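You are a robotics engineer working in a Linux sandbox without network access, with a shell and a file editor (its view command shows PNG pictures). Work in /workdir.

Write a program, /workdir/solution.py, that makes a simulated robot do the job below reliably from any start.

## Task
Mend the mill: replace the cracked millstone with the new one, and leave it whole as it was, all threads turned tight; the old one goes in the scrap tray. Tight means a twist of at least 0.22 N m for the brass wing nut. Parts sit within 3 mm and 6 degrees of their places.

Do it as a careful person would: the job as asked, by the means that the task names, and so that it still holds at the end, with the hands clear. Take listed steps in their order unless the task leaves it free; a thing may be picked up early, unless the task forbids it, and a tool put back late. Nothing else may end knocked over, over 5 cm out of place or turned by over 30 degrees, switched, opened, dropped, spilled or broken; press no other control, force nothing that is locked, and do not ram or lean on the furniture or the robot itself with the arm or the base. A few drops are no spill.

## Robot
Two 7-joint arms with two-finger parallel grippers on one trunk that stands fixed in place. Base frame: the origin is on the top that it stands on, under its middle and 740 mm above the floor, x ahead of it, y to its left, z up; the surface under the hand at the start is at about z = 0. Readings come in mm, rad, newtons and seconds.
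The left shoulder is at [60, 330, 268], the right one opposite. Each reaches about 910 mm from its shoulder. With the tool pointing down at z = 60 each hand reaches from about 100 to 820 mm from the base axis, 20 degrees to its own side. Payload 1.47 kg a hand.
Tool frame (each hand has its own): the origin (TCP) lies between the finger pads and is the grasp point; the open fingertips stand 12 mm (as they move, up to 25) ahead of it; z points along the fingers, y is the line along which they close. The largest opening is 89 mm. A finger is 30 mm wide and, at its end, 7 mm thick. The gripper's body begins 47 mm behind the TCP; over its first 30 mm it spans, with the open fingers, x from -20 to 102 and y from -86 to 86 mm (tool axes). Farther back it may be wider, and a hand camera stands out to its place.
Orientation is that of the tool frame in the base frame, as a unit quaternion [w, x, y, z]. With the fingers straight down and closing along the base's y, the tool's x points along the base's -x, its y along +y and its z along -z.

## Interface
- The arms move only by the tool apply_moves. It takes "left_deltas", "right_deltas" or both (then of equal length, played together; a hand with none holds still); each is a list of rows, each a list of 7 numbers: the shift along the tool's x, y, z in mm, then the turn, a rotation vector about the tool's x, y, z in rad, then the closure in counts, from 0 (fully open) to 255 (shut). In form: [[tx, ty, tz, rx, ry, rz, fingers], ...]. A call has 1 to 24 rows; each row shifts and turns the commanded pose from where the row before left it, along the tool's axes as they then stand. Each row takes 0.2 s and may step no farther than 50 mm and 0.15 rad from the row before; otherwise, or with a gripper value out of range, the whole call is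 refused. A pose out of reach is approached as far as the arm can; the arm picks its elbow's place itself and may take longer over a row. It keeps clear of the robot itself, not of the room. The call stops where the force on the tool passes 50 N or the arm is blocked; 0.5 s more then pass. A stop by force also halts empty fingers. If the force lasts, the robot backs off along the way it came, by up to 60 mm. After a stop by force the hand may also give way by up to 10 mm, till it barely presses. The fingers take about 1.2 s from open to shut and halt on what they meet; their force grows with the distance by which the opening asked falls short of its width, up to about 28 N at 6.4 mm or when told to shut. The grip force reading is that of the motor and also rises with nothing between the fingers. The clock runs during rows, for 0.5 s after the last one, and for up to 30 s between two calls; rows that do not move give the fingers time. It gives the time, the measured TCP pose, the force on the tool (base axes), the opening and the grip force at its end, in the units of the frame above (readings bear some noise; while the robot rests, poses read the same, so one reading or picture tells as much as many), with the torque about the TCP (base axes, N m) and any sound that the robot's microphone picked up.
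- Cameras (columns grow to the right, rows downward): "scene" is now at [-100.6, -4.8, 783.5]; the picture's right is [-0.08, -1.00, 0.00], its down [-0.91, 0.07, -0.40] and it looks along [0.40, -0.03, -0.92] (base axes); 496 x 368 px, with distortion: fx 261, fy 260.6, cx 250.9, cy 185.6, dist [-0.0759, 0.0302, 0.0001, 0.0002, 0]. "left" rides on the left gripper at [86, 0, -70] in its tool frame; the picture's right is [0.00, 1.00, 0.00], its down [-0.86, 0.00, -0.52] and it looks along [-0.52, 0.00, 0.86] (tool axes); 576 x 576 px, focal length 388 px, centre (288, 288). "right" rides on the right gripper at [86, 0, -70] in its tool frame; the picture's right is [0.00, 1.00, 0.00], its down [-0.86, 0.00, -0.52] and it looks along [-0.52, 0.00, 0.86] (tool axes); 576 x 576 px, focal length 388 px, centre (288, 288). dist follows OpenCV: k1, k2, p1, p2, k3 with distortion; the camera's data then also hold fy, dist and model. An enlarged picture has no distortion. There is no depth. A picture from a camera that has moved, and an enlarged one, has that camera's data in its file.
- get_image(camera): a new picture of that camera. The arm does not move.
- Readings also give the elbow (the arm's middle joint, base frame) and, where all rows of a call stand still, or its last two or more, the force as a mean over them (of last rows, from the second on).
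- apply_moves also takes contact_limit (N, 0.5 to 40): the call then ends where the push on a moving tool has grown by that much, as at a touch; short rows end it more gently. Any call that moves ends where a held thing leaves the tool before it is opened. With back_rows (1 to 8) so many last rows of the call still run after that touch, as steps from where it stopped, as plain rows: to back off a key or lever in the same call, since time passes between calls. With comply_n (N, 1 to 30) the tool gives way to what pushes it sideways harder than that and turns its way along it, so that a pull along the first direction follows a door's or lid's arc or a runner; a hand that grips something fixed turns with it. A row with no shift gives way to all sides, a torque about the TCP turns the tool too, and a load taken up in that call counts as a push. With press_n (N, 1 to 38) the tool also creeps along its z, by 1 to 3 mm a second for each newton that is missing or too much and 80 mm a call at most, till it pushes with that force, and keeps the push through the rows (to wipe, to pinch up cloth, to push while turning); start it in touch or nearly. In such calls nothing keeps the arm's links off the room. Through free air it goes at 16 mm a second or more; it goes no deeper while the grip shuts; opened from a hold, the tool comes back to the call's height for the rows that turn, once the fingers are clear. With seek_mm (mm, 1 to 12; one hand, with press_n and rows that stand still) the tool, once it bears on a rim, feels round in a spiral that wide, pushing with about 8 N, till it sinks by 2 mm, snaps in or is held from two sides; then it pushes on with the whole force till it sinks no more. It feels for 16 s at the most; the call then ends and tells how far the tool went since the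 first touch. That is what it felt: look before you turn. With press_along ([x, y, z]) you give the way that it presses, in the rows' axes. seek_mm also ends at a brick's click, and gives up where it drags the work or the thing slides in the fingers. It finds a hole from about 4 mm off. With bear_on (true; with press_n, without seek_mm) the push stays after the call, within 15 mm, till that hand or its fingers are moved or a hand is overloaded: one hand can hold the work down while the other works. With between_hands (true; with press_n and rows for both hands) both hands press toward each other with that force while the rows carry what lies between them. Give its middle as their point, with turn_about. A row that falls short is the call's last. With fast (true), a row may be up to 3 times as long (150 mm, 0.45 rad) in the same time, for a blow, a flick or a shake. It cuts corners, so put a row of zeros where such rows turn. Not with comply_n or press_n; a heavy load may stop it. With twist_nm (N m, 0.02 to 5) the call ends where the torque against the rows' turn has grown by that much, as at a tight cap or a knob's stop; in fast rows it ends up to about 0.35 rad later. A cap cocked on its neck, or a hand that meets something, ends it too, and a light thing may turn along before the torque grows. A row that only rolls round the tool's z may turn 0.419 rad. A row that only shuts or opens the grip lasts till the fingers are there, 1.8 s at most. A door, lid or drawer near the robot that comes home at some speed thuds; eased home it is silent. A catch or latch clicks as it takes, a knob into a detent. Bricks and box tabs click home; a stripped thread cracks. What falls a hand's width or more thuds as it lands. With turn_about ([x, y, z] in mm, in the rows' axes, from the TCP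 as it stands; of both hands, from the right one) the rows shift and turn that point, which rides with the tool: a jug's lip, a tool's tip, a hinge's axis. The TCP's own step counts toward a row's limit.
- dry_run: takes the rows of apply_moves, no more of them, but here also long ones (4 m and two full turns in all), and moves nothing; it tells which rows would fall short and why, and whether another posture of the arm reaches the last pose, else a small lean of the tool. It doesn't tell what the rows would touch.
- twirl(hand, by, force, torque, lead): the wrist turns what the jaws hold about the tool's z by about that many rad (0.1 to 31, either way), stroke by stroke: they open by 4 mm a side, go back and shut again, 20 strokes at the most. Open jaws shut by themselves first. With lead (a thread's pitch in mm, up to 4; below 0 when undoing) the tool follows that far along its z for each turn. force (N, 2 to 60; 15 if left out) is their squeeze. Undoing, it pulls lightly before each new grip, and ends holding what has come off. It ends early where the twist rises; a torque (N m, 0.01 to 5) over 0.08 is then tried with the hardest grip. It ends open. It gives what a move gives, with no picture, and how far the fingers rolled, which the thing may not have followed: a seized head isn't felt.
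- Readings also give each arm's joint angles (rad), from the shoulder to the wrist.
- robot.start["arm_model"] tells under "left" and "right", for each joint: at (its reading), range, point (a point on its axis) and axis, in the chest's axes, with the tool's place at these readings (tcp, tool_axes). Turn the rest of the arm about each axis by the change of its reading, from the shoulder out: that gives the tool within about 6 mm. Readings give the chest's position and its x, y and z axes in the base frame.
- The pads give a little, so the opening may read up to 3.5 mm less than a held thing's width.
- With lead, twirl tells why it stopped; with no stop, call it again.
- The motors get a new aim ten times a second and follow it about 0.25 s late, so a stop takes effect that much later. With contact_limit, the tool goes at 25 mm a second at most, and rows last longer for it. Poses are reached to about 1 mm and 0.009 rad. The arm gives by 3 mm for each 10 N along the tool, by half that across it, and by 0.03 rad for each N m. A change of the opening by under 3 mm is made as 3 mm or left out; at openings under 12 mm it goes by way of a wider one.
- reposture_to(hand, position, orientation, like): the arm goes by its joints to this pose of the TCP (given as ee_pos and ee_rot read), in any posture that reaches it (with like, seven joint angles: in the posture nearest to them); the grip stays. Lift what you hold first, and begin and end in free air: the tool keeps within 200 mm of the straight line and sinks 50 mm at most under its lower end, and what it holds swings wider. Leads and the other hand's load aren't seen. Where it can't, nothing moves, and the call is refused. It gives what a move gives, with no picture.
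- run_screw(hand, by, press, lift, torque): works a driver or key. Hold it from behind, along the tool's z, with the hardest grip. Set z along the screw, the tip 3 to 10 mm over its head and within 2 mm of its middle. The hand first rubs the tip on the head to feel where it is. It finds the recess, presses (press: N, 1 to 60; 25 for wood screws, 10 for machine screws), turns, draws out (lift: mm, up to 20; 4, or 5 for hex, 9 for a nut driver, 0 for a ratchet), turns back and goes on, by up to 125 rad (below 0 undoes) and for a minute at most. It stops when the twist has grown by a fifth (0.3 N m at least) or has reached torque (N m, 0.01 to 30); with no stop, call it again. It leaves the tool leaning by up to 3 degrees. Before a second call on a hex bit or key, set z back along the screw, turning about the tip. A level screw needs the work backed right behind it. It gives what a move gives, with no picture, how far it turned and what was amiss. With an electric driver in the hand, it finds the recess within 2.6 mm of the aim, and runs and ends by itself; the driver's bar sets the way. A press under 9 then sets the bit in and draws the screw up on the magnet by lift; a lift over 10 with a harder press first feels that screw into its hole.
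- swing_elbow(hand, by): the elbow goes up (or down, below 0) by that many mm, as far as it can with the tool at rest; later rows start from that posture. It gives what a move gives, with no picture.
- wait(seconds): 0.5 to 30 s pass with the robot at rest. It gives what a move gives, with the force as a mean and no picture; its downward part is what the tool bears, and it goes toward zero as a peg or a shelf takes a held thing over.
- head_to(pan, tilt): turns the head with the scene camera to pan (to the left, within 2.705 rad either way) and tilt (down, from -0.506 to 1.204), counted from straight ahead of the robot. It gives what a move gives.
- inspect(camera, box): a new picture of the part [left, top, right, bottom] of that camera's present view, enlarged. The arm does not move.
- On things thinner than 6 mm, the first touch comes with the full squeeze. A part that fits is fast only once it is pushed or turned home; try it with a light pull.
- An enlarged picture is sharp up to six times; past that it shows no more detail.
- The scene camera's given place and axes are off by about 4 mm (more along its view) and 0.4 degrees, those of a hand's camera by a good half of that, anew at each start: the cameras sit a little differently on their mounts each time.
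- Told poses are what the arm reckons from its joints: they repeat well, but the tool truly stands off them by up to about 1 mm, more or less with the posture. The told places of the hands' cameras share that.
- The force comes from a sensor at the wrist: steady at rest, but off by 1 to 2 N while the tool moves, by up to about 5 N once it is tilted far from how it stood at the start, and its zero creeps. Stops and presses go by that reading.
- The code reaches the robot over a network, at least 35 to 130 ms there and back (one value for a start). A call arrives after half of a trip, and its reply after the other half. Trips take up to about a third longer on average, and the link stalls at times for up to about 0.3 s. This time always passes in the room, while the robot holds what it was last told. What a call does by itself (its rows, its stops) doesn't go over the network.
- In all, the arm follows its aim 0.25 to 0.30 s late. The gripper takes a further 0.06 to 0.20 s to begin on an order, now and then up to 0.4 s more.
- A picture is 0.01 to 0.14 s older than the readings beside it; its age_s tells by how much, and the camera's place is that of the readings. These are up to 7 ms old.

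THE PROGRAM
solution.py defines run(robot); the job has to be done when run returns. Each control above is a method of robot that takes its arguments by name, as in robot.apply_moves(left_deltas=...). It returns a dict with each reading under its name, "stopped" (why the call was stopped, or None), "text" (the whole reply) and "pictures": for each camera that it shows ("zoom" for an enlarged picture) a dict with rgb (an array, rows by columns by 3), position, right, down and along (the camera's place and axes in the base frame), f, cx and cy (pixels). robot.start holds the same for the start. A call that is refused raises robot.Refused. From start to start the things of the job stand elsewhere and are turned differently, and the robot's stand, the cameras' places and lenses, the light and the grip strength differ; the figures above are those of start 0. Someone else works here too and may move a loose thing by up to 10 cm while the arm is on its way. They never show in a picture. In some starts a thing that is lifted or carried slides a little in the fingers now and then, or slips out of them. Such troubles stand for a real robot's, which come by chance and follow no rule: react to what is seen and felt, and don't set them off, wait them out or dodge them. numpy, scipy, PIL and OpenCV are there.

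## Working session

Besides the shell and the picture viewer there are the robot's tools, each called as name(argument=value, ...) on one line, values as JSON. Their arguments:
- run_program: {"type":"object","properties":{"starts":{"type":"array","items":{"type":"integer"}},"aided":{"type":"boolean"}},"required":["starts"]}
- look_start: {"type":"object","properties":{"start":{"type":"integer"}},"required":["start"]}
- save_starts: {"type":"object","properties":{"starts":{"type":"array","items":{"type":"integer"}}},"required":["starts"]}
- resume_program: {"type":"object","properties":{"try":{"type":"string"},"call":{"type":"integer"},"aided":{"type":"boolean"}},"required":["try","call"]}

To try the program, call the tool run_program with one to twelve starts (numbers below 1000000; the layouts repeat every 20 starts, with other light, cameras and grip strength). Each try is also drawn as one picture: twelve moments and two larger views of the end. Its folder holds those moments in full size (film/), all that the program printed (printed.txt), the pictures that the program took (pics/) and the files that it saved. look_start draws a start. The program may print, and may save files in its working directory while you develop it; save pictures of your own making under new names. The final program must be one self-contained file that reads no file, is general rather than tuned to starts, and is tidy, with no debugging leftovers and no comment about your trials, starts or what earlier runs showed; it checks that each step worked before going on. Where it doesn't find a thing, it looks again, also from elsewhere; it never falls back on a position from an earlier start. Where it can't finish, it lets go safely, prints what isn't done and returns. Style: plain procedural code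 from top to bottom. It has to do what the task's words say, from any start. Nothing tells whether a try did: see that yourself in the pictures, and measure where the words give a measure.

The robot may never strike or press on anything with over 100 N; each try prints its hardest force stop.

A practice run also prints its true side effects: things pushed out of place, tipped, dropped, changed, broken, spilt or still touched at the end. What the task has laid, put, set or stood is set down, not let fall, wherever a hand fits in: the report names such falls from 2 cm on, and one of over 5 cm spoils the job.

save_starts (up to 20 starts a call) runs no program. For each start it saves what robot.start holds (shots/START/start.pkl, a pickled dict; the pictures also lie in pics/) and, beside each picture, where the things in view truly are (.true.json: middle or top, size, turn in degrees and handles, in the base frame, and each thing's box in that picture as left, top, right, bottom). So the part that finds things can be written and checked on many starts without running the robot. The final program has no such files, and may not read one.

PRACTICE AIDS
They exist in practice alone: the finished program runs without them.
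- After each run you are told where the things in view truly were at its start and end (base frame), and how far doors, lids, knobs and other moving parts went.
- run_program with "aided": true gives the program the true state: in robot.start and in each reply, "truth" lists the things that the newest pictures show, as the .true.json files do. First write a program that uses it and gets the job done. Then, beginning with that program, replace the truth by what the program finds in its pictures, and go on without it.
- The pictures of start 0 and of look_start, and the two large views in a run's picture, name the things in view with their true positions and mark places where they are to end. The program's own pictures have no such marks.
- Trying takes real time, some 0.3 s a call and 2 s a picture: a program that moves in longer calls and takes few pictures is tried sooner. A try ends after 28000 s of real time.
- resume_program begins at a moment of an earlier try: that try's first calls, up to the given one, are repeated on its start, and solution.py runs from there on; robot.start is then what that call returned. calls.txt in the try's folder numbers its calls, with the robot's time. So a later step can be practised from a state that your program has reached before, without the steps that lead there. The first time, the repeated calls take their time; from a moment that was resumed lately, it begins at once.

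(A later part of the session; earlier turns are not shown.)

```bash
cd /workdir && cat src/p3*.py src/p4*.py
```

```text
# ---------------------------------------------------------------- searching pictures

def prepared(shot, cover):
    """A picture from the robot with its camera's pose, its colour masks and what hides what in it."""
    rgb = np.asarray(shot["rgb"])
    axes = Rotation.from_matrix(np.array([shot["right"], shot["down"], shot["along"]]).T).as_matrix()
    picture = {"camera": pose(shot["position"], axes), "f": shot["f"], "centre": np.array([shot["cx"], shot["cy"]]),
               "size": np.array(rgb.shape[1::-1]), "cover": cover,
               "log": cv2.GaussianBlur(np.log(rgb.astype(np.float32) + 25), (0, 0), 0.8)}
    r, g, b = cv2.split(np.log(cv2.GaussianBlur(rgb, (0, 0), 0.8).astype(np.float32) + 8))
    rows, columns = np.nonzero((g > 4.2) & (abs(r - g - 0.22) < 0.14) & (abs(g - b - 0.5) < 0.3))
    x, y, _ = on_ground(picture, np.c_[columns, rows]).T
    ahead = (x > 0) & (abs(y) < 600)
    table = (rows[ahead], columns[ahead]) if ahead.sum() > 200 else ...
    light, red, yellow = (tint - np.median(tint[table]) for tint in (g, r - g, g - b))
    blue = (red < -0.3) & (yellow < -0.45)
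    return {**picture, "blue": blue, "red": red > 0.45, "brass": (yellow > 0.25) & (red < 0.3),
            "wood": (abs(red) < 0.09) & (abs(yellow) < 0.16) & (light > -0.9),
            "brown": (red > 0.06) & (red < 0.45) & (light < -0.35) & (yellow < 0.1),
            "grey": (yellow < -0.15) & (red < 0) & ~blue,
            "dark": (light < -0.4) & (yellow < -0.08) & (red < 0) & ~blue}


def silhouette(picture, faces):
    mask = np.zeros(picture["size"][::-1], np.uint8)
    for corners in np.clip(project(picture, faces), -20000, 20000).astype(np.int32):
        cv2.fillConvexPoly(mask, corners, 1)
    return cv2.dilate(mask, np.ones((5, 5))) > 0


def sampled(picture, mask, xs, ys, height):
    """The mask as it falls on a level grid at that height."""
    grid = np.stack([*np.meshgrid(xs, ys, indexing="ij"), np.full((len(xs), len(ys)), height)], -1)
    pixels = np.clip(project(picture, grid) - 0.5, -9, 9999).astype(np.float32)
    return cv2.remap(mask.astype(np.float32), pixels, None, cv2.INTER_LINEAR)


def patches(name, pictures, middle, span, heights):
    """Patches of the thing's colour and size within span of the middle, as (contrast, point), best first."""
    colour, cell = LOOKS[name]["colour"], LOOKS[name]["radius"] / 4
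    xs, ys = (middle[i] + np.arange(-span - 8 * cell, span + 8 * cell, cell) for i in (0, 1))
    contrast = np.zeros((len(heights), len(xs), len(ys)))
    for picture in pictures:
        mask = picture[colour] & picture["clear"]
        for other, faces in picture["cover"].items():
            if colour in ("grey", "dark") and other in ("old stone", "new stone", "hopper") and other != name:
                mask &= ~silhouette(picture, faces)
        for layer, height in zip(contrast, heights):
            plan = sampled(picture, mask, xs, ys, height)
            layer += (cv2.GaussianBlur(plan, (0, 0), 2.4) - cv2.GaussianBlur(plan, (0, 0), 6)) / len(pictures)
    peaks = np.argwhere((contrast == maximum_filter(contrast, (99, 9, 9))) & (contrast > 0.08))
    found = [(contrast[k, i, j], np.array([xs[i], ys[j], heights[k]])) for k, i, j in peaks]
    return sorted([f for f in found if norm(f[1][:2] - middle[:2]) < span], key=lambda f: -f[0])


def turns_of(name, tumbled):
    """The orientations worth trying: upright ones and, after a fall, tilted ones."""
    period, step = LOOKS[name]["period"], LOOKS[name]["step"]
    turns = [spin("z", yaw) for yaw in np.arange(0, period, step / 2)]
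    for lean in np.arange(step, LOOKS[name]["most tilt"] * tumbled + 1, step):
        for way in np.linspace(0, 360, int(360 * np.sin(np.radians(lean)) / step) + 1, endpoint=False):
            turns += [spin("ZYZ", [way, lean, yaw - way]) for yaw in np.arange(0, period, step)]
    return turns


def response_maps(picture, colour, shrink):
    """Coarse maps of edge strength in eight directions, and a ninth one of the colour."""
    dx, dy = (cv2.Sobel(picture["log"], cv2.CV_32F, *order, scale=0.25) for order in ((1, 0), (0, 1)))
    slopes = [norm(dx * np.float32(np.cos(a)) + dy * np.float32(np.sin(a)), axis=2) for a in np.arange(8) * np.pi / 8]
    maps = []
    for i in range(8):
        edge = np.maximum(slopes[i] - 1.7 * slopes[i - 4], 0)
        maps.append(cv2.dilate(edge ** 2 / (edge ** 2 + 0.08 ** 2), np.ones((int(shrink) | 1,) * 2)))
    maps.append(picture[colour].astype(np.float32))
    maps = [cv2.resize(m * picture["clear"], None, fx=1 / shrink, fy=1 / shrink, interpolation=cv2.INTER_AREA)
            for m in maps]
    return np.array([cv2.GaussianBlur(m, (0, 0), 0.8) - 0.5 * cv2.GaussianBlur(m, (0, 0), 5) for m in maps])


def search(name, pictures, point, span, tumbled=False):
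    """The pose with its anchor near the point that suits the pictures best: standing upright at that
    height or, if tumbled, in any orientation."""
    grain, marks, anchor = (LOOKS[name][key] for key in ("grain", "marks", "anchor"))
    ticks = np.arange(-(span // grain), span // grain + 1) * grain
    shifts = np.stack(np.meshgrid(ticks, ticks, ticks if tumbled else [0]), -1).reshape(-1, 3)
    guesses = [pose(point - turn @ anchor * [1, 1, tumbled], turn) for turn in turns_of(name, tumbled)]
    scores = np.zeros((len(guesses), len(shifts)), np.float32)
    for picture in pictures:
        shrink = max(1, grain * picture["f"] / norm(point - picture["camera"][:3, 3]))
        slides = np.rint((project(picture, point + shifts) - project(picture, point)) / shrink).astype(int)
        pad = min(abs(slides).max(), 60)
        slides = np.clip(slides + pad, 0, 2 * pad)
        maps = np.pad(response_maps(picture, LOOKS[name]["colour"], shrink), ((0, 0), (pad, pad + 1), (pad, pad + 1)))
        windows = sliding_window_view(maps, (2 * pad + 1, 2 * pad + 1), axis=(1, 2))
        for score, guess in zip(scores, guesses):
            pixels, normals, lengths = on_screen(picture, guess, *outline(name, guess, {**picture, "cover": {}}))
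            layers = np.rint(np.arctan2(normals[:, 1], normals[:, 0]) * 8 / np.pi).astype(int) % 8
            layers = np.r_[layers, [8] * len(marks)]
            weights = np.r_[lengths / (lengths.sum() + 40), [0.25 / len(marks)] * len(marks)].astype(np.float32)
            pixels = np.clip(np.r_[pixels, project(picture, moved(guess, marks))], 0, picture["size"] - 1)
            columns, rows = (pixels / shrink).astype(int).T
            score += np.tensordot(weights, windows[layers, rows, columns], 1)[slides[:, 1], slides[:, 0]]
    for score, guess in zip(scores, guesses):
        score[moved(guess, MODELS[name]["points"])[:, 2].min() + shifts[:, 2] < -3 * grain] = -1
    slack = [5, 5, 5, 10, 10, 10] if tumbled else [5, 5, 0, 0, 0, 5]
    fits = [refine(name, shifted(guesses[i], shifts[scores[i].argmax()]), pictures, slack)
            for i in np.argsort(-scores.max(1))[:20 if tumbled else 4]]
    return max(fits, key=lambda fit: belief(name, fit, pictures))


def belief(name, frame, pictures):
    """How well the pictures bear out that pose, by edges and by colour."""
    return agreement(name, frame, pictures) * min(1, 0.5 + 1.5 * colour_share(name, frame, pictures))


def evidence(name, frame, picture):
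    """The length of outline that bears out the pose, beyond what chance would give."""
    _, _, lengths = on_screen(picture, frame, *outline(name, frame, picture))
    return (belief(name, frame, [picture]) - 0.2) * lengths.sum()


def anchor_point(name, frame):
    """The point at which to search for a thing that stands upright about there."""
    return np.r_[moved(frame, LOOKS[name]["anchor"])[:2], frame[2, 3]]


def sight(name, picture, near, span):
    """The likeliest pose of a thing that stands within span of the point and at its height, or None."""
    heights = [near[2] + LOOKS[name]["anchor"][2]]
    fits = [search(name, [picture], np.r_[point[:2], near[2]], 12 + LOOKS[name]["radius"] / 2)
            for _, point in patches(name, [picture], near, span, heights)[:4]]
    return max(fits, key=lambda fit: evidence(name, fit, picture), default=None)


def alike(name, frame, wanted):
    """Of the poses in which the thing looks the same, the one turned most nearly as wanted."""
    period = LOOKS[name]["period"]
    turn = heading((frame[:3, :3].T @ wanted[:3, :3])[:, 0])
    return frame @ pose(turn=spin("z", period * round(turn / period)))


# ---------------------------------------------------------------- the robot

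class Mishap(Exception):
    """A step went wrong, and may be tried again."""


class Stuck(Exception):
    """The job cannot go on."""


SIDE = {"left": 1, "right": -1}
SHOULDER = {"left": np.array([60, 330]), "right": np.array([60, -330])}
MAP_X, MAP_Y = np.arange(-150, 850, 5), np.arange(-900, 900, 5)

state = {}         # the robot, its last readings, the working hand and what is known of the cameras
world = {}         # name: pose, for each thing whose place is known
last_seen = {}     # name: pose, for each thing that has gone from its place
held = {}          # name: pose in the tool frame, for what the working hand carries


def reading(name):
    return state["readings"][state["hand"] + "_" + name]


def tool():
    w, x, y, z = reading("ee_rot")
    return pose(reading("ee_pos"), Rotation.from_quat([x, y, z, w]).as_matrix())


def lose(name):
    held.pop(name, None)
    if name in world:
        last_seen[name] = world.pop(name)


def call(control, **arguments):
    """Works a control of the robot and keeps track of what the hand carries."""
    try:
        reply = getattr(state["robot"], control)(**arguments)
    except state["robot"].Refused as refusal:
        raise Mishap(f"{control} was refused: {refusal}") from refusal
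    if "clock" in reply:
        state["readings"] = reply
        if held and (reading("grip_width") < state["held width"] - 5 or "left the tool" in str(reply["stopped"])):
            names = list(held)
            for name in names:
                lose(name)
            raise Mishap(f"the {names[0]} slipped out of the fingers")
        for name, frame in held.items():
            world[name] = tool() @ frame
    return reply


def play(rows, **options):
    """Plays rows with the working hand; tells whether they were stopped."""
    rows = [[*map(float, row), state["closure"][state["hand"]]] for row in rows]
    for first in range(0, len(rows), 24):
        if call("apply_moves", **{state["hand"] + "_deltas": rows[first:first + 24]}, **options)["stopped"]:
            return True
    return False


def set_jaws(opening, at_once=True):
    state["closure"][state["hand"]] = float(np.clip((89.5 - opening) / 0.353, 0, 255)) if opening else 255
    if opening:
        held.clear()
    if at_once:
        play(np.zeros((2, 6)))


def pointing_down(place, yaw, lean=0):
    """A tool pose; at yaw 0 the camera is on the robot's side, and a positive lean lifts it."""
    return pose(place, spin("ZY", [yaw, 180 + lean]))


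def yaw_of(frame):
    return heading(frame[:3, 1]) - 90


def lean_of(frame):
    return wrapped(heading([-frame[2, 2], frame[2, 0]]) - 20) + 20


def bearing(frame):
    return heading(frame[:2, 3] - SHOULDER[state["hand"]])


def wrist():
    """The last joint's angle, anticlockwise from above."""
    return SIDE[state["hand"]] * np.degrees(reading("joint angles")[6])


def wrist_at(frame):
    """About where the last joint would stand at that pose."""
    return wrapped(yaw_of(frame) - bearing(frame) - 180)


def turn_to(goal):
    """The turn about the vertical that leads to the goal without passing the wrist's stop."""
    turn = yaw_of(goal) - yaw_of(tool())
    estimate = wrist_at(goal) - wrist() + wrapped(bearing(goal) - bearing(tool()))
    return estimate + wrapped(turn - estimate)


def between(start, goal, turn, count):
    """Poses in even steps from start (left out) to goal, with that turn about the vertical."""
    rest = rotation_vector(start[:3, :3].T @ spin("z", -turn) @ goal[:3, :3])
    return [pose(start[:3, 3] + share * (goal[:3, 3] - start[:3, 3]),
                 spin("z", share * turn) @ start[:3, :3] @ rotation(share * rest))
            for share in np.arange(1, count + 1) / count]


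def rows_through(frames, step, angle=0.14):
    """Rows that lead the tool through the poses."""
    rows, here = [], tool()
    for frame in frames:
        change = inv(here) @ frame
        count = int(max(norm(change[:3, 3]) / step, norm(rotation_vector(change[:3, :3])) / angle)) + 1
        for there in between(here, frame, 0, count):
            change = inv(here) @ there
            rows.append([*change[:3, 3], *rotation_vector(change[:3, :3])])
            here = there
    return rows


def follow(frames, step):
    """Moves through free air, and checks that the tool has arrived."""
    stopped = play(rows_through(frames, step) + [np.zeros(6)])
    for _ in range(2):
        error = inv(tool()) @ frames[-1]
        if stopped or norm(error[:3, 3]) < 5 and norm(rotation_vector(error[:3, :3])) < 0.04:
            break
        stopped = play(rows_through(frames[-1:], 15) + [np.zeros(6)])
    if stopped or norm(tool()[:3, 3] - frames[-1][:3, 3]) > 8:
        raise Mishap("the hand did not get where it was sent")


def feel_to(goal, force, step=5):
    """Moves slowly to the goal; tells whether the tool met something on the way."""
    return play(rows_through([goal], step), contact_limit=force)


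def roll(degrees, rise=0, per_row=23, **options):
    """Turns the downward tool anticlockwise; tells whether it was stopped."""
    count = int(abs(degrees) / per_row) + 1
    return play([[0, 0, -rise / count, 0, 0, -np.radians(degrees) / count]] * count, **options)


# ---------------------------------------------------------------- keeping clear of things

def cells(points):
    """The cells of the table map under the points."""
    i, j = np.rint((points[:, :2] - [MAP_X[0], MAP_Y[0]]) / 5).astype(int).T
    return np.clip(i, 0, len(MAP_X) - 1), np.clip(j, 0, len(MAP_Y) - 1)


def distances(mask):
    """How far each cell of the table map is from the mask."""
    return 5 * np.minimum(cv2.distanceTransform((~mask).astype(np.uint8), cv2.DIST_L2, 5), 999)


def plan_of(points, margin):
    """The cells of the table map that lie within the margin of one of the points."""
    mask = np.zeros_like(state["bare table"])
    mask[cells(points)] = True
    return distances(mask) < margin


def standing():
    """Points on the skins of all known things that are not being carried."""
    skins = [moved(frame, MODELS[name]["skin"]) for name, frame in world.items() if name not in held]
    return np.concatenate([np.zeros((0, 3)), *skins])


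def clutter():
    """A height map of the things that have no model: a tall one is taken to stand wherever the bare
    table has not been seen."""
    return 270.0 * binary_opening(~state["bare table"] & ~plan_of(standing(), 30), np.ones((7, 7)))


def bulk(blocks):
    """Points, in the tool frame, that fill out the blocks, the wrist and the load."""
    shares = np.stack(np.meshgrid(*[np.linspace(0, 1, 6)] * 3), -1).reshape(-1, 3)
    return np.concatenate([low + shares * (high - low) for low, high in [*blocks, *CAMERA_AND_WRIST]] +
                          [moved(frame, MODELS[name]["skin"]) for name, frame in held.items()])


def count_inside(cloud, frame, blocks, margin):
    local = moved(inv(frame), cloud[norm(cloud - frame[:3, 3], axis=1) < 330])[:, None]
    return ((local > blocks[:, 0] - margin) & (local < blocks[:, 1] + margin)).all(2).any(1).sum()


def route(goal):
    """Poses that lead up, across and to a place straight over the goal, as low as is safe. A hand
    that leans far is set upright for the way."""
    frames = [tool()]
    first, last = (end if tilt(end) > 150 else pointing_down(end[:3, 3], yaw_of(end)) for end in (tool(), goal))
    for stage, turn in ((first, 0), (last, turn_to(goal)), (goal, 0)):
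        change = norm(stage[:2, 3] - frames[-1][:2, 3]) / 20, turn / 7.5, (tilt(stage) - tilt(frames[-1])) / 7.5
        frames += between(frames[-1], stage, turn, int(np.ceil(np.abs(change).max())))
    heights, solid = clutter(), standing()
    np.maximum.at(heights, cells(solid), solid[:, 2])
    heights = np.maximum(maximum_filter(heights, 9) + 12, 45 if held else 110)
    points = bulk([*hand_blocks(20), *hand_blocks(88)])
    needs = [frame[2, 3] + (heights[cells(at)] - at[:, 2]).max() for frame in frames for at in [moved(frame, points)]]
    needs[-1] = max(needs[-1], goal[2, 3])
    if not held:
        needs[0] = max(needs[0], frames[0][2, 3])
    along = np.array([norm(frame[:2, 3] - goal[:2, 3]) for frame in frames])
    levels = (np.array(needs) - (1.5 if held else 0.7) * abs(along[:, None] - along)).max(1)
    return [at_height(frame, level) for frame, level in zip(frames, levels)] + [at_height(goal, needs[-1])]


def in_reach(frames):
    picks = np.unique(np.r_[np.linspace(0, len(frames) - 1, 12).astype(int), max(len(frames) - 2, 0)])
    rows = [[*row, 0] for row in np.array(rows_through([frames[i] for i in picks], 2000, 3)).tolist()]
    return "every row is in reach" in call("dry_run", **{state["hand"] + "_deltas": rows})["text"]


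def travel(goal):
    follow(route(goal), 28 if held else 45)


def best_pose(options, blocks):
    """Of the (cost, tool pose, note) options, the cheapest that is clear of things and within reach.
    A pose that has led to a mishap costs more."""
    solid, loose = standing(), maximum_filter(clutter(), 7)
    tree, ranked = cKDTree(solid[solid[:, 2] > 25]), []
    for cost, frame, note in options:
        shape = np.concatenate([blocks(note), CAMERA_AND_WRIST])
        points = moved(frame, bulk(blocks(note)))
        way_in = [frame @ pose([0, 0, -back]) for back in (0, 20, 40)]
        if points[:, 2].min() < -3 or any(count_inside(solid, stage, shape, -1.5) for stage in way_in):
            continue
        cost += 0.1 * min(count_inside(solid, frame, shape[-4:], 10), 50)
        cost += 100 * np.mean(loose[cells(points)] > np.maximum(points[:, 2], 0))
        for name, part in held.items():
            cost += 20 * np.mean(tree.query(moved(frame @ part, MODELS[name]["points"]))[0] < 7)
        cost += 4 * sum(norm(frame[:3, :3] - failed[:3, :3]) < 0.2 and norm(frame - failed) < 15
                        for failed in state["failed poses"])
        strain = abs(wrist_at(frame))
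        ranked.append((cost + (strain / 150) ** 2 + max(0, strain - 140) / 5, frame, note))
    for _, frame, note in sorted(ranked, key=lambda option: option[0])[:30]:
        if in_reach(route(frame) + [shifted(frame, [0, 0, -6])]):
            state["last pose"] = frame
            return frame, note
    return None, None


def work_middle():
    return world["mill"][:2, 3] if "mill" in world else np.array([300, 0])


def in_bounds(point):
    """The nearest place in the space round the mill within which the hand may roam."""
    return np.clip(point[:2], [70, work_middle()[1] - 520], work_middle() + [270, 520])


def hover(point, height, wrists=(0, 50, -50, 100, -100, 140, -140)):
    """Brings the hand over the point, with the first of those wrist angles that reaches."""
    place = pose([*in_bounds(point), height])
    for angle in wrists:
        frames = route(pointing_down(place[:3, 3], bearing(place) + 180 + angle))
        if in_reach(frames):
            follow(frames, 28 if held else 45)
            return True
    return False


def unwind():
    """Takes the hand up and back to the arm's usual posture if the shoulder or wrist has turned over."""
    joints = reading("joint angles")
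    if joints[5] < -0.2 or np.abs(joints[0:5:2]).max() > 1.6:
        play(rows_through([at_height(tool(), 380)], 30))
        call("reposture_to", hand=state["hand"], position=[340, SIDE[state["hand"]] * 330, 420],
             orientation=[0, 1, 0, 0], like=[0, -0.4, 0, 1.7, 0, 1.8, 0])


def rest():
    """Takes the working hand up and out of the way, to its own side."""
    side = SIDE[state["hand"]]
    return any(hover([x, work_middle()[1] + side * y], 420) for x, y in ((380, 400), (400, 330), (450, 250)))
```

```bash
cd /workdir && cat src/p5*.py src/p6*.py
```

```text
# ---------------------------------------------------------------- looking

def covers():
    return {name: moved(frame, MODELS[name]["faces"]) for name, frame in world.items()}


def take_in(shot, error):
    fingers = moved(tool(), faces_of(hand_blocks(reading("grip_width"))))
    picture = corrected(prepared(shot, {**covers(), "hand": fingers}), error)
    picture["clear"] = ~silhouette(picture, fingers)
    return picture


def table_in(picture):
    """The cells of the map that the picture shows as part of a wide stretch of bare table."""
    wood = binary_opening(sampled(picture, picture["wood"] & picture["clear"], MAP_X, MAP_Y, 0) > 0.9, np.ones((4, 4)))
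    return binary_propagation(binary_erosion(wood, np.ones((16, 16))), mask=wood)


def look():
    hand = state["hand"]
    return take_in(call("get_image", camera=hand)["pictures"][hand], state["camera error"].get(hand, np.zeros(6)))


def head_picture(box):
    return take_in(call("inspect", camera="scene", box=[int(edge) for edge in box])["pictures"]["zoom"], np.zeros(6))


def look_from_head(point):
    """Turns the head to a point on the table and takes its whole view."""
    scene = state["robot"].start["pictures"]["scene"]
    sight_line = np.r_[point[:2], 0] - scene["position"]
    call("head_to", pan=float(np.arctan2(sight_line[1], sight_line[0])),
         tilt=float(min(1.2, np.arctan2(-sight_line[2], norm(sight_line[:2])))))
    picture = head_picture([0, 0, *np.shape(scene["rgb"])[1::-1]])
    state["bare table"] |= table_in(picture)
    return picture


def look_closer(wide, point, radius):
    """An enlargement of the head's present view round the point."""
    half = max(radius * wide["f"] / norm(point - wide["camera"][:3, 3]), 30) * np.array([4 / 3, 1])
    middle = np.clip(project(wide, point), half + 1, wide["size"] - half - 2)
    return head_picture(np.r_[middle - half, middle + half])


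def convincing(name, frame, pictures):
    return frame is not None and belief(name, frame, pictures) > LEAST_BELIEF[name]


def on_spindle(name):
    return name in world and name in SEAT and name not in held and tilt(world[name]) < 12 and \
        norm(world[name][:2, 3] - world["mill"][:2, 3]) < 4


def move_mill(frame):
    change = frame @ inv(world["mill"])
    for name in [name for name in world if on_spindle(name)] + ["mill"]:
        world[name] = change @ world[name]


def calibrate():
    """Finds how the hand's camera sits on its mount, from views of the mill all round."""
    pictures = []
    views = [(-130, 0, 0, 270), (-45, 0, 0, 215), (45, 0, 50, 290), (130, 0, 0, 230)]
    for angle, dx, dy, height in sorted(views, key=lambda view: view[0] * np.sign(wrist()), reverse=True):
        if hover(world["mill"][:2, 3] + [dx, dy], height, [angle, angle * 0.7]):
            pictures.append(look())
    if len(pictures) < 3:
        raise Mishap("the hand cannot look at the mill from all round")
    move_mill(alike("mill", search("mill", pictures, anchor_point("mill", world["mill"]), 24), world["mill"]))
    names = ["mill"] + [name for name in world if on_spindle(name) and name != "crank"]
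    spread = np.array([2, 2, 4, 0.004, 0.004, 0.004])

    def errors(x):
        change = world["mill"] @ pose([x[6], x[7], 0], spin("z", x[8])) @ inv(world["mill"])
        return np.concatenate([x[:6], x[6:] / 10] + [
            misfit(pairs, change @ world[name], corrected(picture, x[:6] * spread))
            for pairs, name, picture in paired if pairs])

    x = np.zeros(9)
    for reach in (7, 5, 4, 3, 2, 1.5, 1.2):
        for picture in pictures:
            picture["cover"].update(covers())
        paired = [(match(name, world[name], corrected(picture, x[:6] * spread), reach), name, picture)
                  for name in names for picture in pictures]
        x = gauss_newton(errors, x)
        move_mill(world["mill"] @ pose([x[6], x[7], 0], spin("z", x[8])))
        x[6:] = 0
    pictures = [corrected(picture, x[:6] * spread) for picture in pictures]
    if agreement("mill", world["mill"], pictures) < 0.4:
        raise Mishap("the views of the mill do not agree")
    state["bare table"] |= np.any([table_in(picture) for picture in pictures], axis=0)
    state["camera error"][state["hand"]] = x[:6] * spread
    state["mill as seen"][state["hand"]] = world["mill"]
    return pictures


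def use(hand):
    """Changes the working hand. Each arm reckons the mill's place a little differently."""
    if hand != state["hand"]:
        rest()
        state["hand"] = hand
        move_mill(state["mill as seen"].get(hand, world["mill"]))
    if hand not in state["camera error"]:
        calibrate()


def best_fit(name, guesses, pictures, slack, axes=np.eye(3)):
    fits = [refine(name, guess, pictures, slack, axes) for guess in guesses]
    return max(fits, key=lambda fit: belief(name, fit, pictures))


def measure(name, picture):
    """Updates the pose of a thing from a close picture, or notes that it has gone."""
    guess = world[name]
    if on_spindle(name):
        fit = best_fit(name, [guess, upright(guess, SEAT[name])], [picture], [2, 2, 1, 0.5, 0.5, 5])
    elif tilt(guess) > 5:
        fit = refine(name, guess, [picture], [2, 2, 0.5, 0.5, 0.5, 5])
    else:
        fits = refine(name, guess, [picture], [3, 3, 0, 0, 0, 5]), search(name, [picture], anchor_point(name, guess), 12)
        fit = max(fits, key=lambda fit: evidence(name, fit, picture))
        if not convincing(name, fit, [picture]):
            fit = sight(name, picture, guess[:3, 3], 130)
    if convincing(name, fit, [picture]):
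        world[name] = alike(name, fit, guess)
    else:
        lose(name)
    return name in world


def measure_load(picture):
    """Updates how the gripped part sits in the fingers; what rides on it goes along."""
    name = next(iter(held))
    slack = [2, 0.5, 2, 5, 5, 12] if name == "nut" else [2, 0.5, 2, 1, 3, 2]
    guesses = [shifted(world[name], [0, 0, -sag]) for sag in (0, 5, 10)]
    fit = best_fit(name, guesses, [picture], slack, tool()[:3, :3])
    if convincing(name, fit, [picture]):
        change = alike(name, fit, world[name]) @ inv(world[name])
        for part in held:
            world[part] = change @ world[part]
            held[part] = inv(tool()) @ world[part]


def likely_spots(name, picture, near):
    """Patches with the table round them that may be the thing, the plainest and nearest first. The
    mill is told by its red crank."""
    clue, raised = ("crank", SEAT["crank"]) if name == "mill" else (name, 0)
    height = raised + LOOKS[clue]["anchor"][2]
    table = picture["wood"] | ~picture["clear"]
    for faces in picture["cover"].values():
        table |= silhouette(picture, faces)
    spots = []
    for contrast, point in patches(clue, [picture], near, 600, [height]):
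        xs, ys = point[:2, None] + np.linspace(-1, 1, 25) * (2 * LOOKS[name]["radius"] + 40)
        share = sampled(picture, table, xs, ys, height).mean()
        if share > 0.3 and norm(point[:2]) > 100 and norm(point[:2] - in_bounds(point)) < 100:
            spots.append((contrast * share ** 2 / (400 + norm(point[:2] - near[:2])), point))
    return [point for _, point in sorted(spots, key=lambda spot: -spot[0])]


def spot_from_head(name, wide, near):
    """Enlarges the likely spots of a head picture until the thing is seen to stand in one of them."""
    for point in likely_spots(name, wide, near)[:4]:
        picture = look_closer(wide, point, 80 + 1.5 * LOOKS[name]["radius"])
        fit = search(name, [picture], point * [1, 1, 0], 12 + 0.9 * LOOKS[name]["radius"])
        if convincing(name, fit, [picture]):
            world[name] = alike(name, fit, last_seen.get(name, np.eye(4)))
            return True
    return False


def examine(name, point):
    """Looks at a patch from three sides, and finds out whether the thing lies there, and how."""
    height, pictures = max(point[2] + 130, 170), []
    for angles in ((-100, -70, -130), (0, 30, -30), (100, 70, 130))[::1 if wrist() < 0 else -1]:
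        if hover(point, height, angles):
            pictures.append(look())
    if len(pictures) == 1:
        follow([tool() @ pose([0, 0, -70])], 25)
        pictures.append(look())
    best, best_belief = None, LEAST_BELIEF[name]
    span = 100 + norm(MODELS[name]["skin"] - LOOKS[name]["anchor"], axis=1).max() / 2
    for _, centre in patches(name, pictures, point, span, np.arange(5, 175, 5))[:3]:
        fit = search(name, pictures, centre, min(8 * LOOKS[name]["grain"], 20), tumbled=True)
        if tilt(fit) < 5:
            fit = refine(name, upright(fit, fit[2, 3]), pictures, [2, 2, 2, 0, 0, 5])
        skin = moved(fit, MODELS[name]["skin"])
        borne = skin[:, 2].min() < 5 or cKDTree(standing()).query(skin)[0].min() < 6
        if borne and belief(name, fit, pictures) > best_belief:
            best, best_belief = fit, belief(name, fit, pictures)
        if best_belief > 0.5:
            break
    if best is not None:
        world[name] = alike(name, best, last_seen.get(name, best))
    return name in world


def outlooks(near):
    """Pictures in which a lost thing may show: from over its last place, from the head, from all round."""
    for angles in ((-90, -60, -30), (90, 60, 30)):
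        if hover(near, 330, angles):
            yield look()
    rest()
    yield look_from_head(near)
    for way in range(0, 360, 60):
        if hover(near[:2] + spin("z", way)[:2, 0] * 230, 330):
            yield look()
    rest()
    yield look_from_head(world["mill"][:3, 3])


def find(name):
    """Searches for a thing whose place is not known."""
    near, tried = last_seen.get(name, world["mill"])[:3, 3], []
    for picture in outlooks(near):
        spots = [spot for spot in likely_spots(name, picture, near) if all(norm(spot - other) > 40 for other in tried)]
        for point in spots[:2]:
            tried.append(point)
            if norm(point[:2] - SHOULDER[state["hand"]]) > 690 and not held:
                use("right" if state["hand"] == "left" else "left")
            if examine(name, point):
                return
    raise Mishap(f"the {name} is not to be found")


def survey():
    """Finds the mill, the tray and the new stone from the head, then the mill's parts from the hand."""
    ahead = np.array([300, 0, 0])
    for aside in (0, 300, -300, 0):
        if "mill" in world or spot_from_head("mill", look_from_head(ahead + [0, aside, 0]), ahead):
            break
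        state["hand"] = "left" if aside else "right"
        rest()
    else:
        raise Stuck("the mill is not to be found")
    for name in ("old stone", "crank", "hopper"):
        world[name] = at_height(world["mill"], SEAT[name])
    for state["hand"] in ("right", "left"):
        rest()
    for aside in (0, -250, 250):
        wide = look_from_head(world["mill"][:3, 3] + [0, aside, 0])
        for name in {"tray", "new stone"} - set(world):
            spot_from_head(name, wide, world["mill"][:3, 3])
    pictures = calibrate()
    for name in ("crank", "nut"):
        seat = at_height(world["mill"], SEAT[name])
        world[name] = alike(name, search(name, pictures, seat[:3, 3], 72 if name == "crank" else 3), seat)
        if not (convincing(name, world[name], pictures) and on_spindle(name)):
            raise Mishap(f"the {name} is not to be made out on the mill")
    world["old stone"] = at_height(world["crank"], SEAT["old stone"])
    state["bare table"] |= plan_of(standing(), 30)
    state["places"] = {name: world[name].copy() for name in ("crank", "hopper", "nut")}
    state["places"]["new stone"] = world["old stone"].copy()


# ---------------------------------------------------------------- handling the parts

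NUT_GRIP = 27                  # the grasp point's height over the nut's foot, with the fingertips on its hub
NUT_PLAY = 21                  # how far the fingers turn on the hub before they meet the wings
LOWEST_OVER_SPINDLE = 116.5    # any lower, and the palm would meet the spindle's tip
LEANS = (-25, 65)              # how far the hand can lean near the table
MOST_SLANT = 40                # how far the line between its fingers can slant there

# The grip on each upright part: the tool's yaws in the part's frame, the height of the grasp point,
# the part's width there and the opening with which the fingers come.
GRIPS = {
    "nut": ((90, 270), NUT_GRIP, 16.7, 40),
    "hopper": (range(18, 360, 36), 41, 54, 78),
    "old stone": (range(0, 360, 60), 64, 28, 50),
    "new stone": (range(0, 360, 60), 57, 28, 56),
    "crank": ((60, 120, 240, 300), 26.5, 42, 62),
}
# Makeshift grips for a part that has fallen: the point between the fingers and the line along which
# they close (both in the part's frame), the part's width there, the opening and the grip's cost.
PINCHES = {
    "nut": [((0, 0, 5.5), 0, 16.7, 32, 0), ((0, 0, 21.5), 0, 3.2, 20, 0), ((0, 0, 15.5), 90, 40, 54, 2),
            ((0, 16, 16), 0, 3.2, 20, 4), ((0, -16, 16), 0, 3.2, 20, 4)],
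    "hopper": [((0, 0, 27), line, 55, 78, 0) for line in range(0, 180, 18)],
    "crank": [((0, -85, 36), 90, 22, 44, 0), ((0, 67, 23), 90, 37, 56, 0.5),
              ((0, 0, 7), 30, 42, 62, 0), ((0, 0, 7), 150, 42, 62, 0)],
}


def seat_options(name):
    """The poses on the mill in which the part is as it was at first."""
    period = 360 if name == "hopper" else LOOKS[name]["period"]
    place = np.r_[world["mill"][:2, 3], SEAT[name]]
    return [pose(place, state["places"][name][:3, :3] @ spin("z", yaw)) for yaw in range(0, 360, period)]


def off_table(frame, width):
    """The tool pose, raised if need be so that the fingertips only just bear on the table."""
    return shifted(frame, [0, 0, max(0, -1.5 - moved(frame, faces_of(hand_blocks(width)))[..., 2].min())])


def proper_grips(name):
    """Each grip's cost and tool pose, with the part's width and the opening."""
    yaws, height, width, opening = GRIPS[name]
    for yaw, lean in itertools.product(yaws, (0,) if on_spindle(name) else (0, -20, 20)):
        grip = pointing_down([0, 0, height - 10], yaw, lean) @ pose([0, 0, -10])
        strain = min(abs(wrist_at(seat @ grip)) for seat in seat_options(name)) if name != "old stone" else 0
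        frame = off_table(world[name] @ grip, width)
        if tilt(frame) > 145 and norm(frame - world[name] @ grip) < 5:
            yield abs(lean) / 4 + max(0, strain - 135) / 3, frame, (width, opening)


def makeshift_grips(name):
    """Grips on a fallen part, the best being those from which the hand can lean it back to upright."""
    for point, line, width, opening, penalty in PINCHES.get(name, []):
        for side, lean, share, depth in itertools.product((0, 180), (-24, 0, 24), (0, 0.5, 1), (16, 10, 5)):
            across = world[name][:3, :3] @ spin("z", line + side)[:, 0]
            slope = np.degrees(np.arcsin(across[2]))
            frame = pose(moved(world[name], point), spin("ZXY", [heading(across) - 90, share * slope, 180 + lean]))
            frame = off_table(frame @ pose([lean / 3, 0, depth - reach_of_tips(width)]), width)
< truncated lines 317-328 >
...locks(sizes[0] + 6), hand_blocks(sizes[1])])


def choose_grip(name):
    """Picks the hand and the grip; gives the tool pose, the part's width and the opening."""
    for hand in ("left", "right"):
        use(hand)
        unwind()
        for grips in (proper_grips,) if on_spindle(name) else (proper_grips, makeshift_grips):
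            goal, sizes = best_pose(grips(name), finger_blocks)
            if sizes:
                state["makeshift"] = grips is makeshift_grips
                return goal, *sizes
    lose(name)
    raise Mishap(f"neither hand can get at the {name}")


def approach(name):
    """Puts the open fingers of a hand round the part, wherever it is; gives its width there."""
    for _ in range(5):
        if name not in world:
            find(name)
        goal, width, opening = choose_grip(name)
        grip = inv(world[name]) @ goal
        set_jaws(opening, at_once=False)
        travel(shifted(goal, [0, 0, 75]))
        if not measure(name, look()) or norm((world[name] @ grip - goal)[:3, 3]) > 20:
            continue
        if norm(rotation_vector((inv(goal) @ world[name] @ grip)[:3, :3])) > 0.2:
            continue
        goal = world[name] @ grip
        follow([goal @ pose([0, 0, -45])], 25)
        feel_to(goal, 7)
        if measure(name, look()) and norm((world[name] @ grip - tool())[:3, 3]) < 5:
            feel_to(world[name] @ grip, 7)
            return width
        follow([tool() @ pose([0, 0, -45])], 15)
    raise Mishap(f"the fingers cannot be put round the {name}")


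def close_on(name, width):
    set_jaws(0)
    if abs(reading("grip_width") - width) > 4:
        if not on_spindle(name):
            lose(name)
        raise Mishap(f"the fingers did not close properly on the {name}")


def stroke_back(frame, way):
    """Lets go of the nut and comes back by half a turn from that pose, for the next stroke."""
    set_jaws(52)
    roll(-180 * way)
    frame = pose(frame[:3, 3], spin("z", -180 * way) @ frame[:3, :3])
    follow([frame], 10)
    return frame


def unscrew(width):
    """Undoes the nut until it comes away at a light pull."""
    frame = pointing_down([*world["mill"][:2, 3], world["nut"][2, 3] + NUT_GRIP], yaw_of(tool()))
    for _ in range(20):
        sweep = max(105 - wrist(), 5)
        close_on("nut", width)
        if roll(sweep, PITCH * sweep / 360):
            raise Mishap("the nut does not turn")
        frame = pose(frame[:3, 3] + [0, 0, PITCH * sweep / 360], spin("z", sweep) @ frame[:3, :3])
        world["nut"] = frame @ inv(pointing_down([0, 0, NUT_GRIP], 90 + NUT_PLAY))
        if world["nut"][2, 3] > SEAT["nut"] + 6:
            before = tool()
            feel_to(shifted(before, [0, 0, 5]), 8, step=1.5)
            if tool()[2, 3] > before[2, 3] + 3:
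                world["nut"] = tool() @ inv(before) @ world["nut"]
                return
        frame = stroke_back(frame, 1)
    raise Mishap("the nut does not come off")


def take(name):
    """Grips the part and lifts it free."""
    if name == "old stone" and "crank" not in world:
        find("crank")
    width = approach(name)
    threaded = on_spindle(name)
    riders = [name]
    if "crank" in world and name.endswith("stone") and \
            norm(world["crank"][:3, 3] - moved(world[name], [0, 0, 24])) < 8:
        riders.append("crank")
    if name == "nut" and threaded:
        unscrew(width)
    else:
        close_on(name, width)
    state["held width"] = reading("grip_width")
    for rider in riders:
        held[rider] = inv(tool()) @ world[rider]
    rise = SPINDLE_TOP + 8 - world[name][2, 3] if threaded else 30
    follow([shifted(tool(), [0, 0, rise])], 10)


def let_go(name, height):
    """Opens the fingers, lifts the hand, and looks whether the load has come to rest at that height."""
    names, drop = list(held), world[name][2, 3] - height
    set_jaws(min(reading("grip_width") + 28, 88))
    for part in names:
        world[part] = upright(world[part], world[part][2, 3] - drop)
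    follow([shifted(tool(), [0, 0, 70])], 20)
    picture = look()
    for part in names:
        measure(part, picture)


def set_down(name, goal, floor):
    """Lowers the tool at the goal until the part, or a fingertip, bears on the floor, and lets go."""
    goal = shifted(goal, [0, 0, floor - moved(goal, bulk(hand_blocks(reading("grip_width"))))[:, 2].min()])
    follow([shifted(goal, [0, 0, 25])], 20)
    feel_to(shifted(goal, [0, 0, 1.5 if state["makeshift"] else -8]), 5 if name.endswith("stone") else 3, step=3)
    if tool()[2, 3] > goal[2, 3] + 4:
        feel_to(shifted(goal, [0, 0, -2]), 6, step=2)
    if tool()[2, 3] > goal[2, 3] + 12:
        raise Mishap(f"something is in the way of the {name}")
    let_go(name, floor)


def held_blocks(_):
    return finger_blocks((reading("grip_width"), min(reading("grip_width") + 28, 88)))


def righted(name):
    """The tool's orientation in which the part is as nearly upright as the hand can turn it: about the
    line of the grip or, for the crank, about its length."""
    axis = np.array([0, 1, 0]) if name == "crank" else held[name][1, :3]
    options = []
    for angle in range(-180, 180, 2):
        frame = pose(turn=rotation(np.radians(angle) * axis)) @ inv(held[name])
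        lean, slant = lean_of(frame), abs(np.degrees(np.arcsin(frame[2, 1])))
        options.append((abs(angle) + 10 * abs(lean - np.clip(lean, *LEANS)) + 10 * max(slant - MOST_SLANT, 0), frame))
    return min(options, key=lambda option: option[0])[1]


def resting_options(name, spot, floor, spot_cost=0):
    """Tool poses that stand the part on the spot."""
    stance = righted(name)
    lowest = moved(stance, bulk(hand_blocks(reading("grip_width"))))[:, 2].min()
    for yaw in range(0, 360, 30):
        frame = pose([*spot, floor - lowest], spin("z", yaw)) @ stance
        cost = abs(abs(wrist_at(frame)) - 85) / 10 if state["makeshift"] else abs(turn_to(frame)) / 90
        yield spot_cost + cost, frame, floor


def free_spots(name):
    """Places on the bare table with room round them, with a cost for each, the handiest first."""
    room = 140 if "crank" in held else 110 if name.endswith("stone") else 85
    from_tall = distances(clutter() > 0)[::4, ::4]
    free = np.minimum(distances(plan_of(standing(), 5))[::4, ::4], from_tall) > room
    spots = np.argwhere(free) * 20 + [MAP_X[0], MAP_Y[0]]
    reach = norm(spots - SHOULDER[state["hand"]], axis=1)
    aside = SIDE[state["hand"]] * (spots - world["mill"][:2, 3])[:, 1]
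    cost = norm(spots - (tool() if state["makeshift"] else world["mill"])[:2, 3], axis=1)
    cost += 2 * np.maximum(80 - aside, 0) + 3 * np.maximum(170 - from_tall[free], 0)
    cost += 5 * np.maximum(abs(reach - 420) - 180, 0) + 5 * np.maximum(200 - spots[:, 0], 0)
    return [(cost[k] / 40, spots[k]) for k in np.argsort(cost)]


def put_on_table(name):
    options = [option for cost, spot in free_spots(name)[:160:10] for option in resting_options(name, spot, 0, cost)]
    goal, _ = best_pose(options, held_blocks)
    if goal is None:
        raise Stuck(f"there is no room to put the {name} down")
    travel(goal)
    measure_load(look())
    set_down(name, goal, 0)


def put_in_tray(name):
    for _ in range(4):
        if "tray" not in world:
            find("tray")
        spot = world["tray"][:2, 3]
        goal, floor = best_pose(resting_options(name, spot, 4), held_blocks)
        if goal is None:
            raise Mishap("the hand cannot get at the tray")
        travel(goal)
        picture = look()
        measure_load(picture)
        if measure("tray", picture) and norm(world["tray"][:2, 3] - spot) < 25:
            return set_down(name, shifted(goal, (world["tray"] - goal @ held[name])[:3, 3]), floor)
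    raise Mishap("the tray is not where it was seen")


def put_on_mill(name):
    """Threads the part onto the spindle (the crank: onto the stone's boss) and lowers it to its seat."""
    options = [(0, shifted(seat, [0, 0, 30]) @ inv(held[name]), seat) for seat in seat_options(name)]
    goal, seat = best_pose(options, held_blocks)
    if goal is None:
        return put_on_table(name)
    travel(goal)
    picture = look()
    move_mill(refine("mill", world["mill"], [picture], [1, 1, 0, 0, 0, 0], reaches=(2, 1.2)))
    measure_load(picture)
    seat = pose(world["mill"][:3, 3], seat[:3, :3])
    mouth, bottom = SPINDLE_TOP, 151 if name == "nut" else SEAT[name]
    if name == "crank":
        boss = alike("new stone", world["new stone"], seat)
        seat, mouth = at_height(boss, SEAT[name]), SEAT["hopper"]

    def with_part_at(height):
        frame = at_height(seat, height) @ inv(held[name])
        return at_height(frame, max(frame[2, 3], LOWEST_OVER_SPINDLE))

    def has_reached(height):
        return tool()[2, 3] < with_part_at(height)[2, 3] + 2.5

    for height in (mouth + 8, mouth + 4, mouth + 1.5):
        follow([with_part_at(height)], 12)
    for _ in range(3):
        if not has_reached(mouth - 7):
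            feel_to(with_part_at(mouth - 8), 4, step=2)
        if has_reached(mouth - 7):
            feel_to(shifted(tool(), [0, 0, with_part_at(bottom - 1)[2, 3] - tool()[2, 3]]), 4 if name == "nut" else 12)
        if has_reached(bottom + 1):
            return let_go(name, bottom)
        play(np.zeros((2, 6)), press_n=6, seek_mm=4, press_along=(-tool()[2, :3]).tolist())
    follow([shifted(tool(), [0, 0, SPINDLE_TOP + 10 - world[name][2, 3]])], 8)
    raise Mishap(f"the {name} does not go down onto its seat")


def is_at(name, place):
    if name not in world or name in held or tilt(world[name]) > 4:
        return False
    height = world[name][2, 3]
    if place == "mill":
        return on_spindle(name) and height < SEAT[name] + (10 if name == "nut" else 2.5)
    if place == "tray":
        return "tray" in world and abs(moved(inv(world["tray"]), world[name][:3, 3])[:2]).max() < 20 and height < 7
    return height < 3


def recover():
    """After a mishap: opens empty fingers and lifts the hand a little."""
    if not held:
        set_jaws(min(reading("grip_width") + 25, 88) if reading("grip_width") > 8 else 50)
        play(rows_through([shifted(tool(), [0, 0, 60])], 10))
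        unwind()


def persist(step, *arguments, tries=10):
    """Carries out a step, and again after each mishap."""
    for _ in range(tries):
        try:
            return step(*arguments)
        except Mishap as mishap:
            print(f"Trying again: {mishap}.")
            state["failed poses"].append(state.pop("last pose", np.eye(4)))
            try:
                recover()
            except Mishap as further:
                print(f"Also, {further}.")
    raise Stuck("the same step keeps going wrong")


def bring(name, place):
    """Takes the part to the mill, the tray or the table, and checks that it has arrived."""
    if name not in held:
        take(name)
    if state["makeshift"]:
        put_on_table(name)
        raise Mishap(f"the {name} had fallen and had to be stood up first")
    {"mill": put_on_mill, "tray": put_in_tray, "table": put_on_table}[place](name)
    if not is_at(name, place):
        raise Mishap(f"the {name} is not yet as it should be")


def tighten():
    """Screws the nut down and ends with small turns until the wrist reads a firm twist."""
    width = approach("nut")
    if not is_at("nut", "mill"):
        follow([tool() @ pose([0, 0, -45])], 15)
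        bring("nut", "mill")
        width = approach("nut")
    lowest = SEAT["nut"] + NUT_GRIP - 0.3
    frame = pointing_down([*world["mill"][:2, 3], world["nut"][2, 3] + NUT_GRIP], yaw_of(tool()))
    for _ in range(20):
        sweep = min(-95 - wrist(), -5)
        rise = max(PITCH * sweep / 360, min(lowest - frame[2, 3], 0))
        idle = reading("torque")[2]
        close_on("nut", width)
        if roll(sweep, rise, per_row=15, twist_nm=0.3):
            for _ in range(10):
                roll(-3)
                if call("wait", seconds=0.5)[state["hand"] + "_torque"][2] - idle > 0.36:
                    set_jaws(52)
                    world["nut"] = pose([*frame[:2, 3], SEAT["nut"]], spin("z", yaw_of(tool()) - 90 + NUT_PLAY))
                    follow([shifted(tool(), [0, 0, 70])], 20)
                    if not measure("nut", look()) or world["nut"][2, 3] > SEAT["nut"] + 2:
                        raise Mishap("the nut has jammed before its seat")
                    return
            frame = pointing_down(frame[:3, 3], yaw_of(tool()))
        else:
            frame = pose(frame[:3, 3] + [0, 0, rise], spin("z", sweep) @ frame[:3, :3])
        frame = stroke_back(frame, -1)
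    raise Mishap("the nut does not get tight")


def check_all():
    """Looks at the finished mill and at the tray once more."""
    pictures = [look() for angles in ((-90, -60), (60, 90)) if hover(world["mill"][:2, 3], 250, angles)]
    for name, place in state["places"].items():
        world[name] = refine(name, world[name], pictures, [2, 2, 2, 1, 1, 3])
        turned = abs(wrapped(heading(world[name][:3, 0]) - heading(place[:3, 0])))
        if not (convincing(name, world[name], pictures) and is_at(name, "mill")) or name == "crank" and turned > 6:
            raise Stuck(f"the {name} does not sit as it did")
    hover(world.get("tray", last_seen.get("tray"))[:2, 3], 200)
    picture = look()
    for name in ("tray", "old stone"):
        if name not in world or not measure(name, picture):
            find(name)
    if not is_at("old stone", "tray"):
        bring("old stone", "tray")


STEPS = [
    ("find the mill and its parts", survey),
    ("take the wing nut off", bring, "nut", "table"),
    ("take the hopper off", bring, "hopper", "table"),
    ("put the cracked stone in the scrap tray", bring, "old stone", "tray"),
    ("fit the new stone", bring, "new stone", "mill"),
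    ("put the crank back", bring, "crank", "mill"),
    ("put the hopper back", bring, "hopper", "mill"),
    ("put the wing nut back", bring, "nut", "mill"),
    ("tighten the wing nut", tighten),
    ("check the work", check_all),
]


def run(robot):
    for record in (world, last_seen, held):
        record.clear()
    state.update({"robot": robot, "readings": robot.start, "hand": "left", "closure": {"left": 0, "right": 0},
                  "camera error": {}, "mill as seen": {}, "failed poses": [], "makeshift": False,
                  "bare table": np.zeros((len(MAP_X), len(MAP_Y)), bool)})
    for number, (_, *step) in enumerate(STEPS):
        try:
            persist(*step)
        except Stuck as trouble:
            print(f"Stopped: {trouble}. Not done: {'; '.join(words for words, *_ in STEPS[number:])}.")
            break
    else:
        print("The mill is mended and the cracked stone is in the scrap tray.")
    try:
        if held:
            persist(lambda: held and put_on_table(next(iter(held))), tries=3)
        if "mill" in world:
            persist(rest, tries=2)
    except Stuck as trouble:
        print(f"The hand could not be put away: {trouble}.")
```

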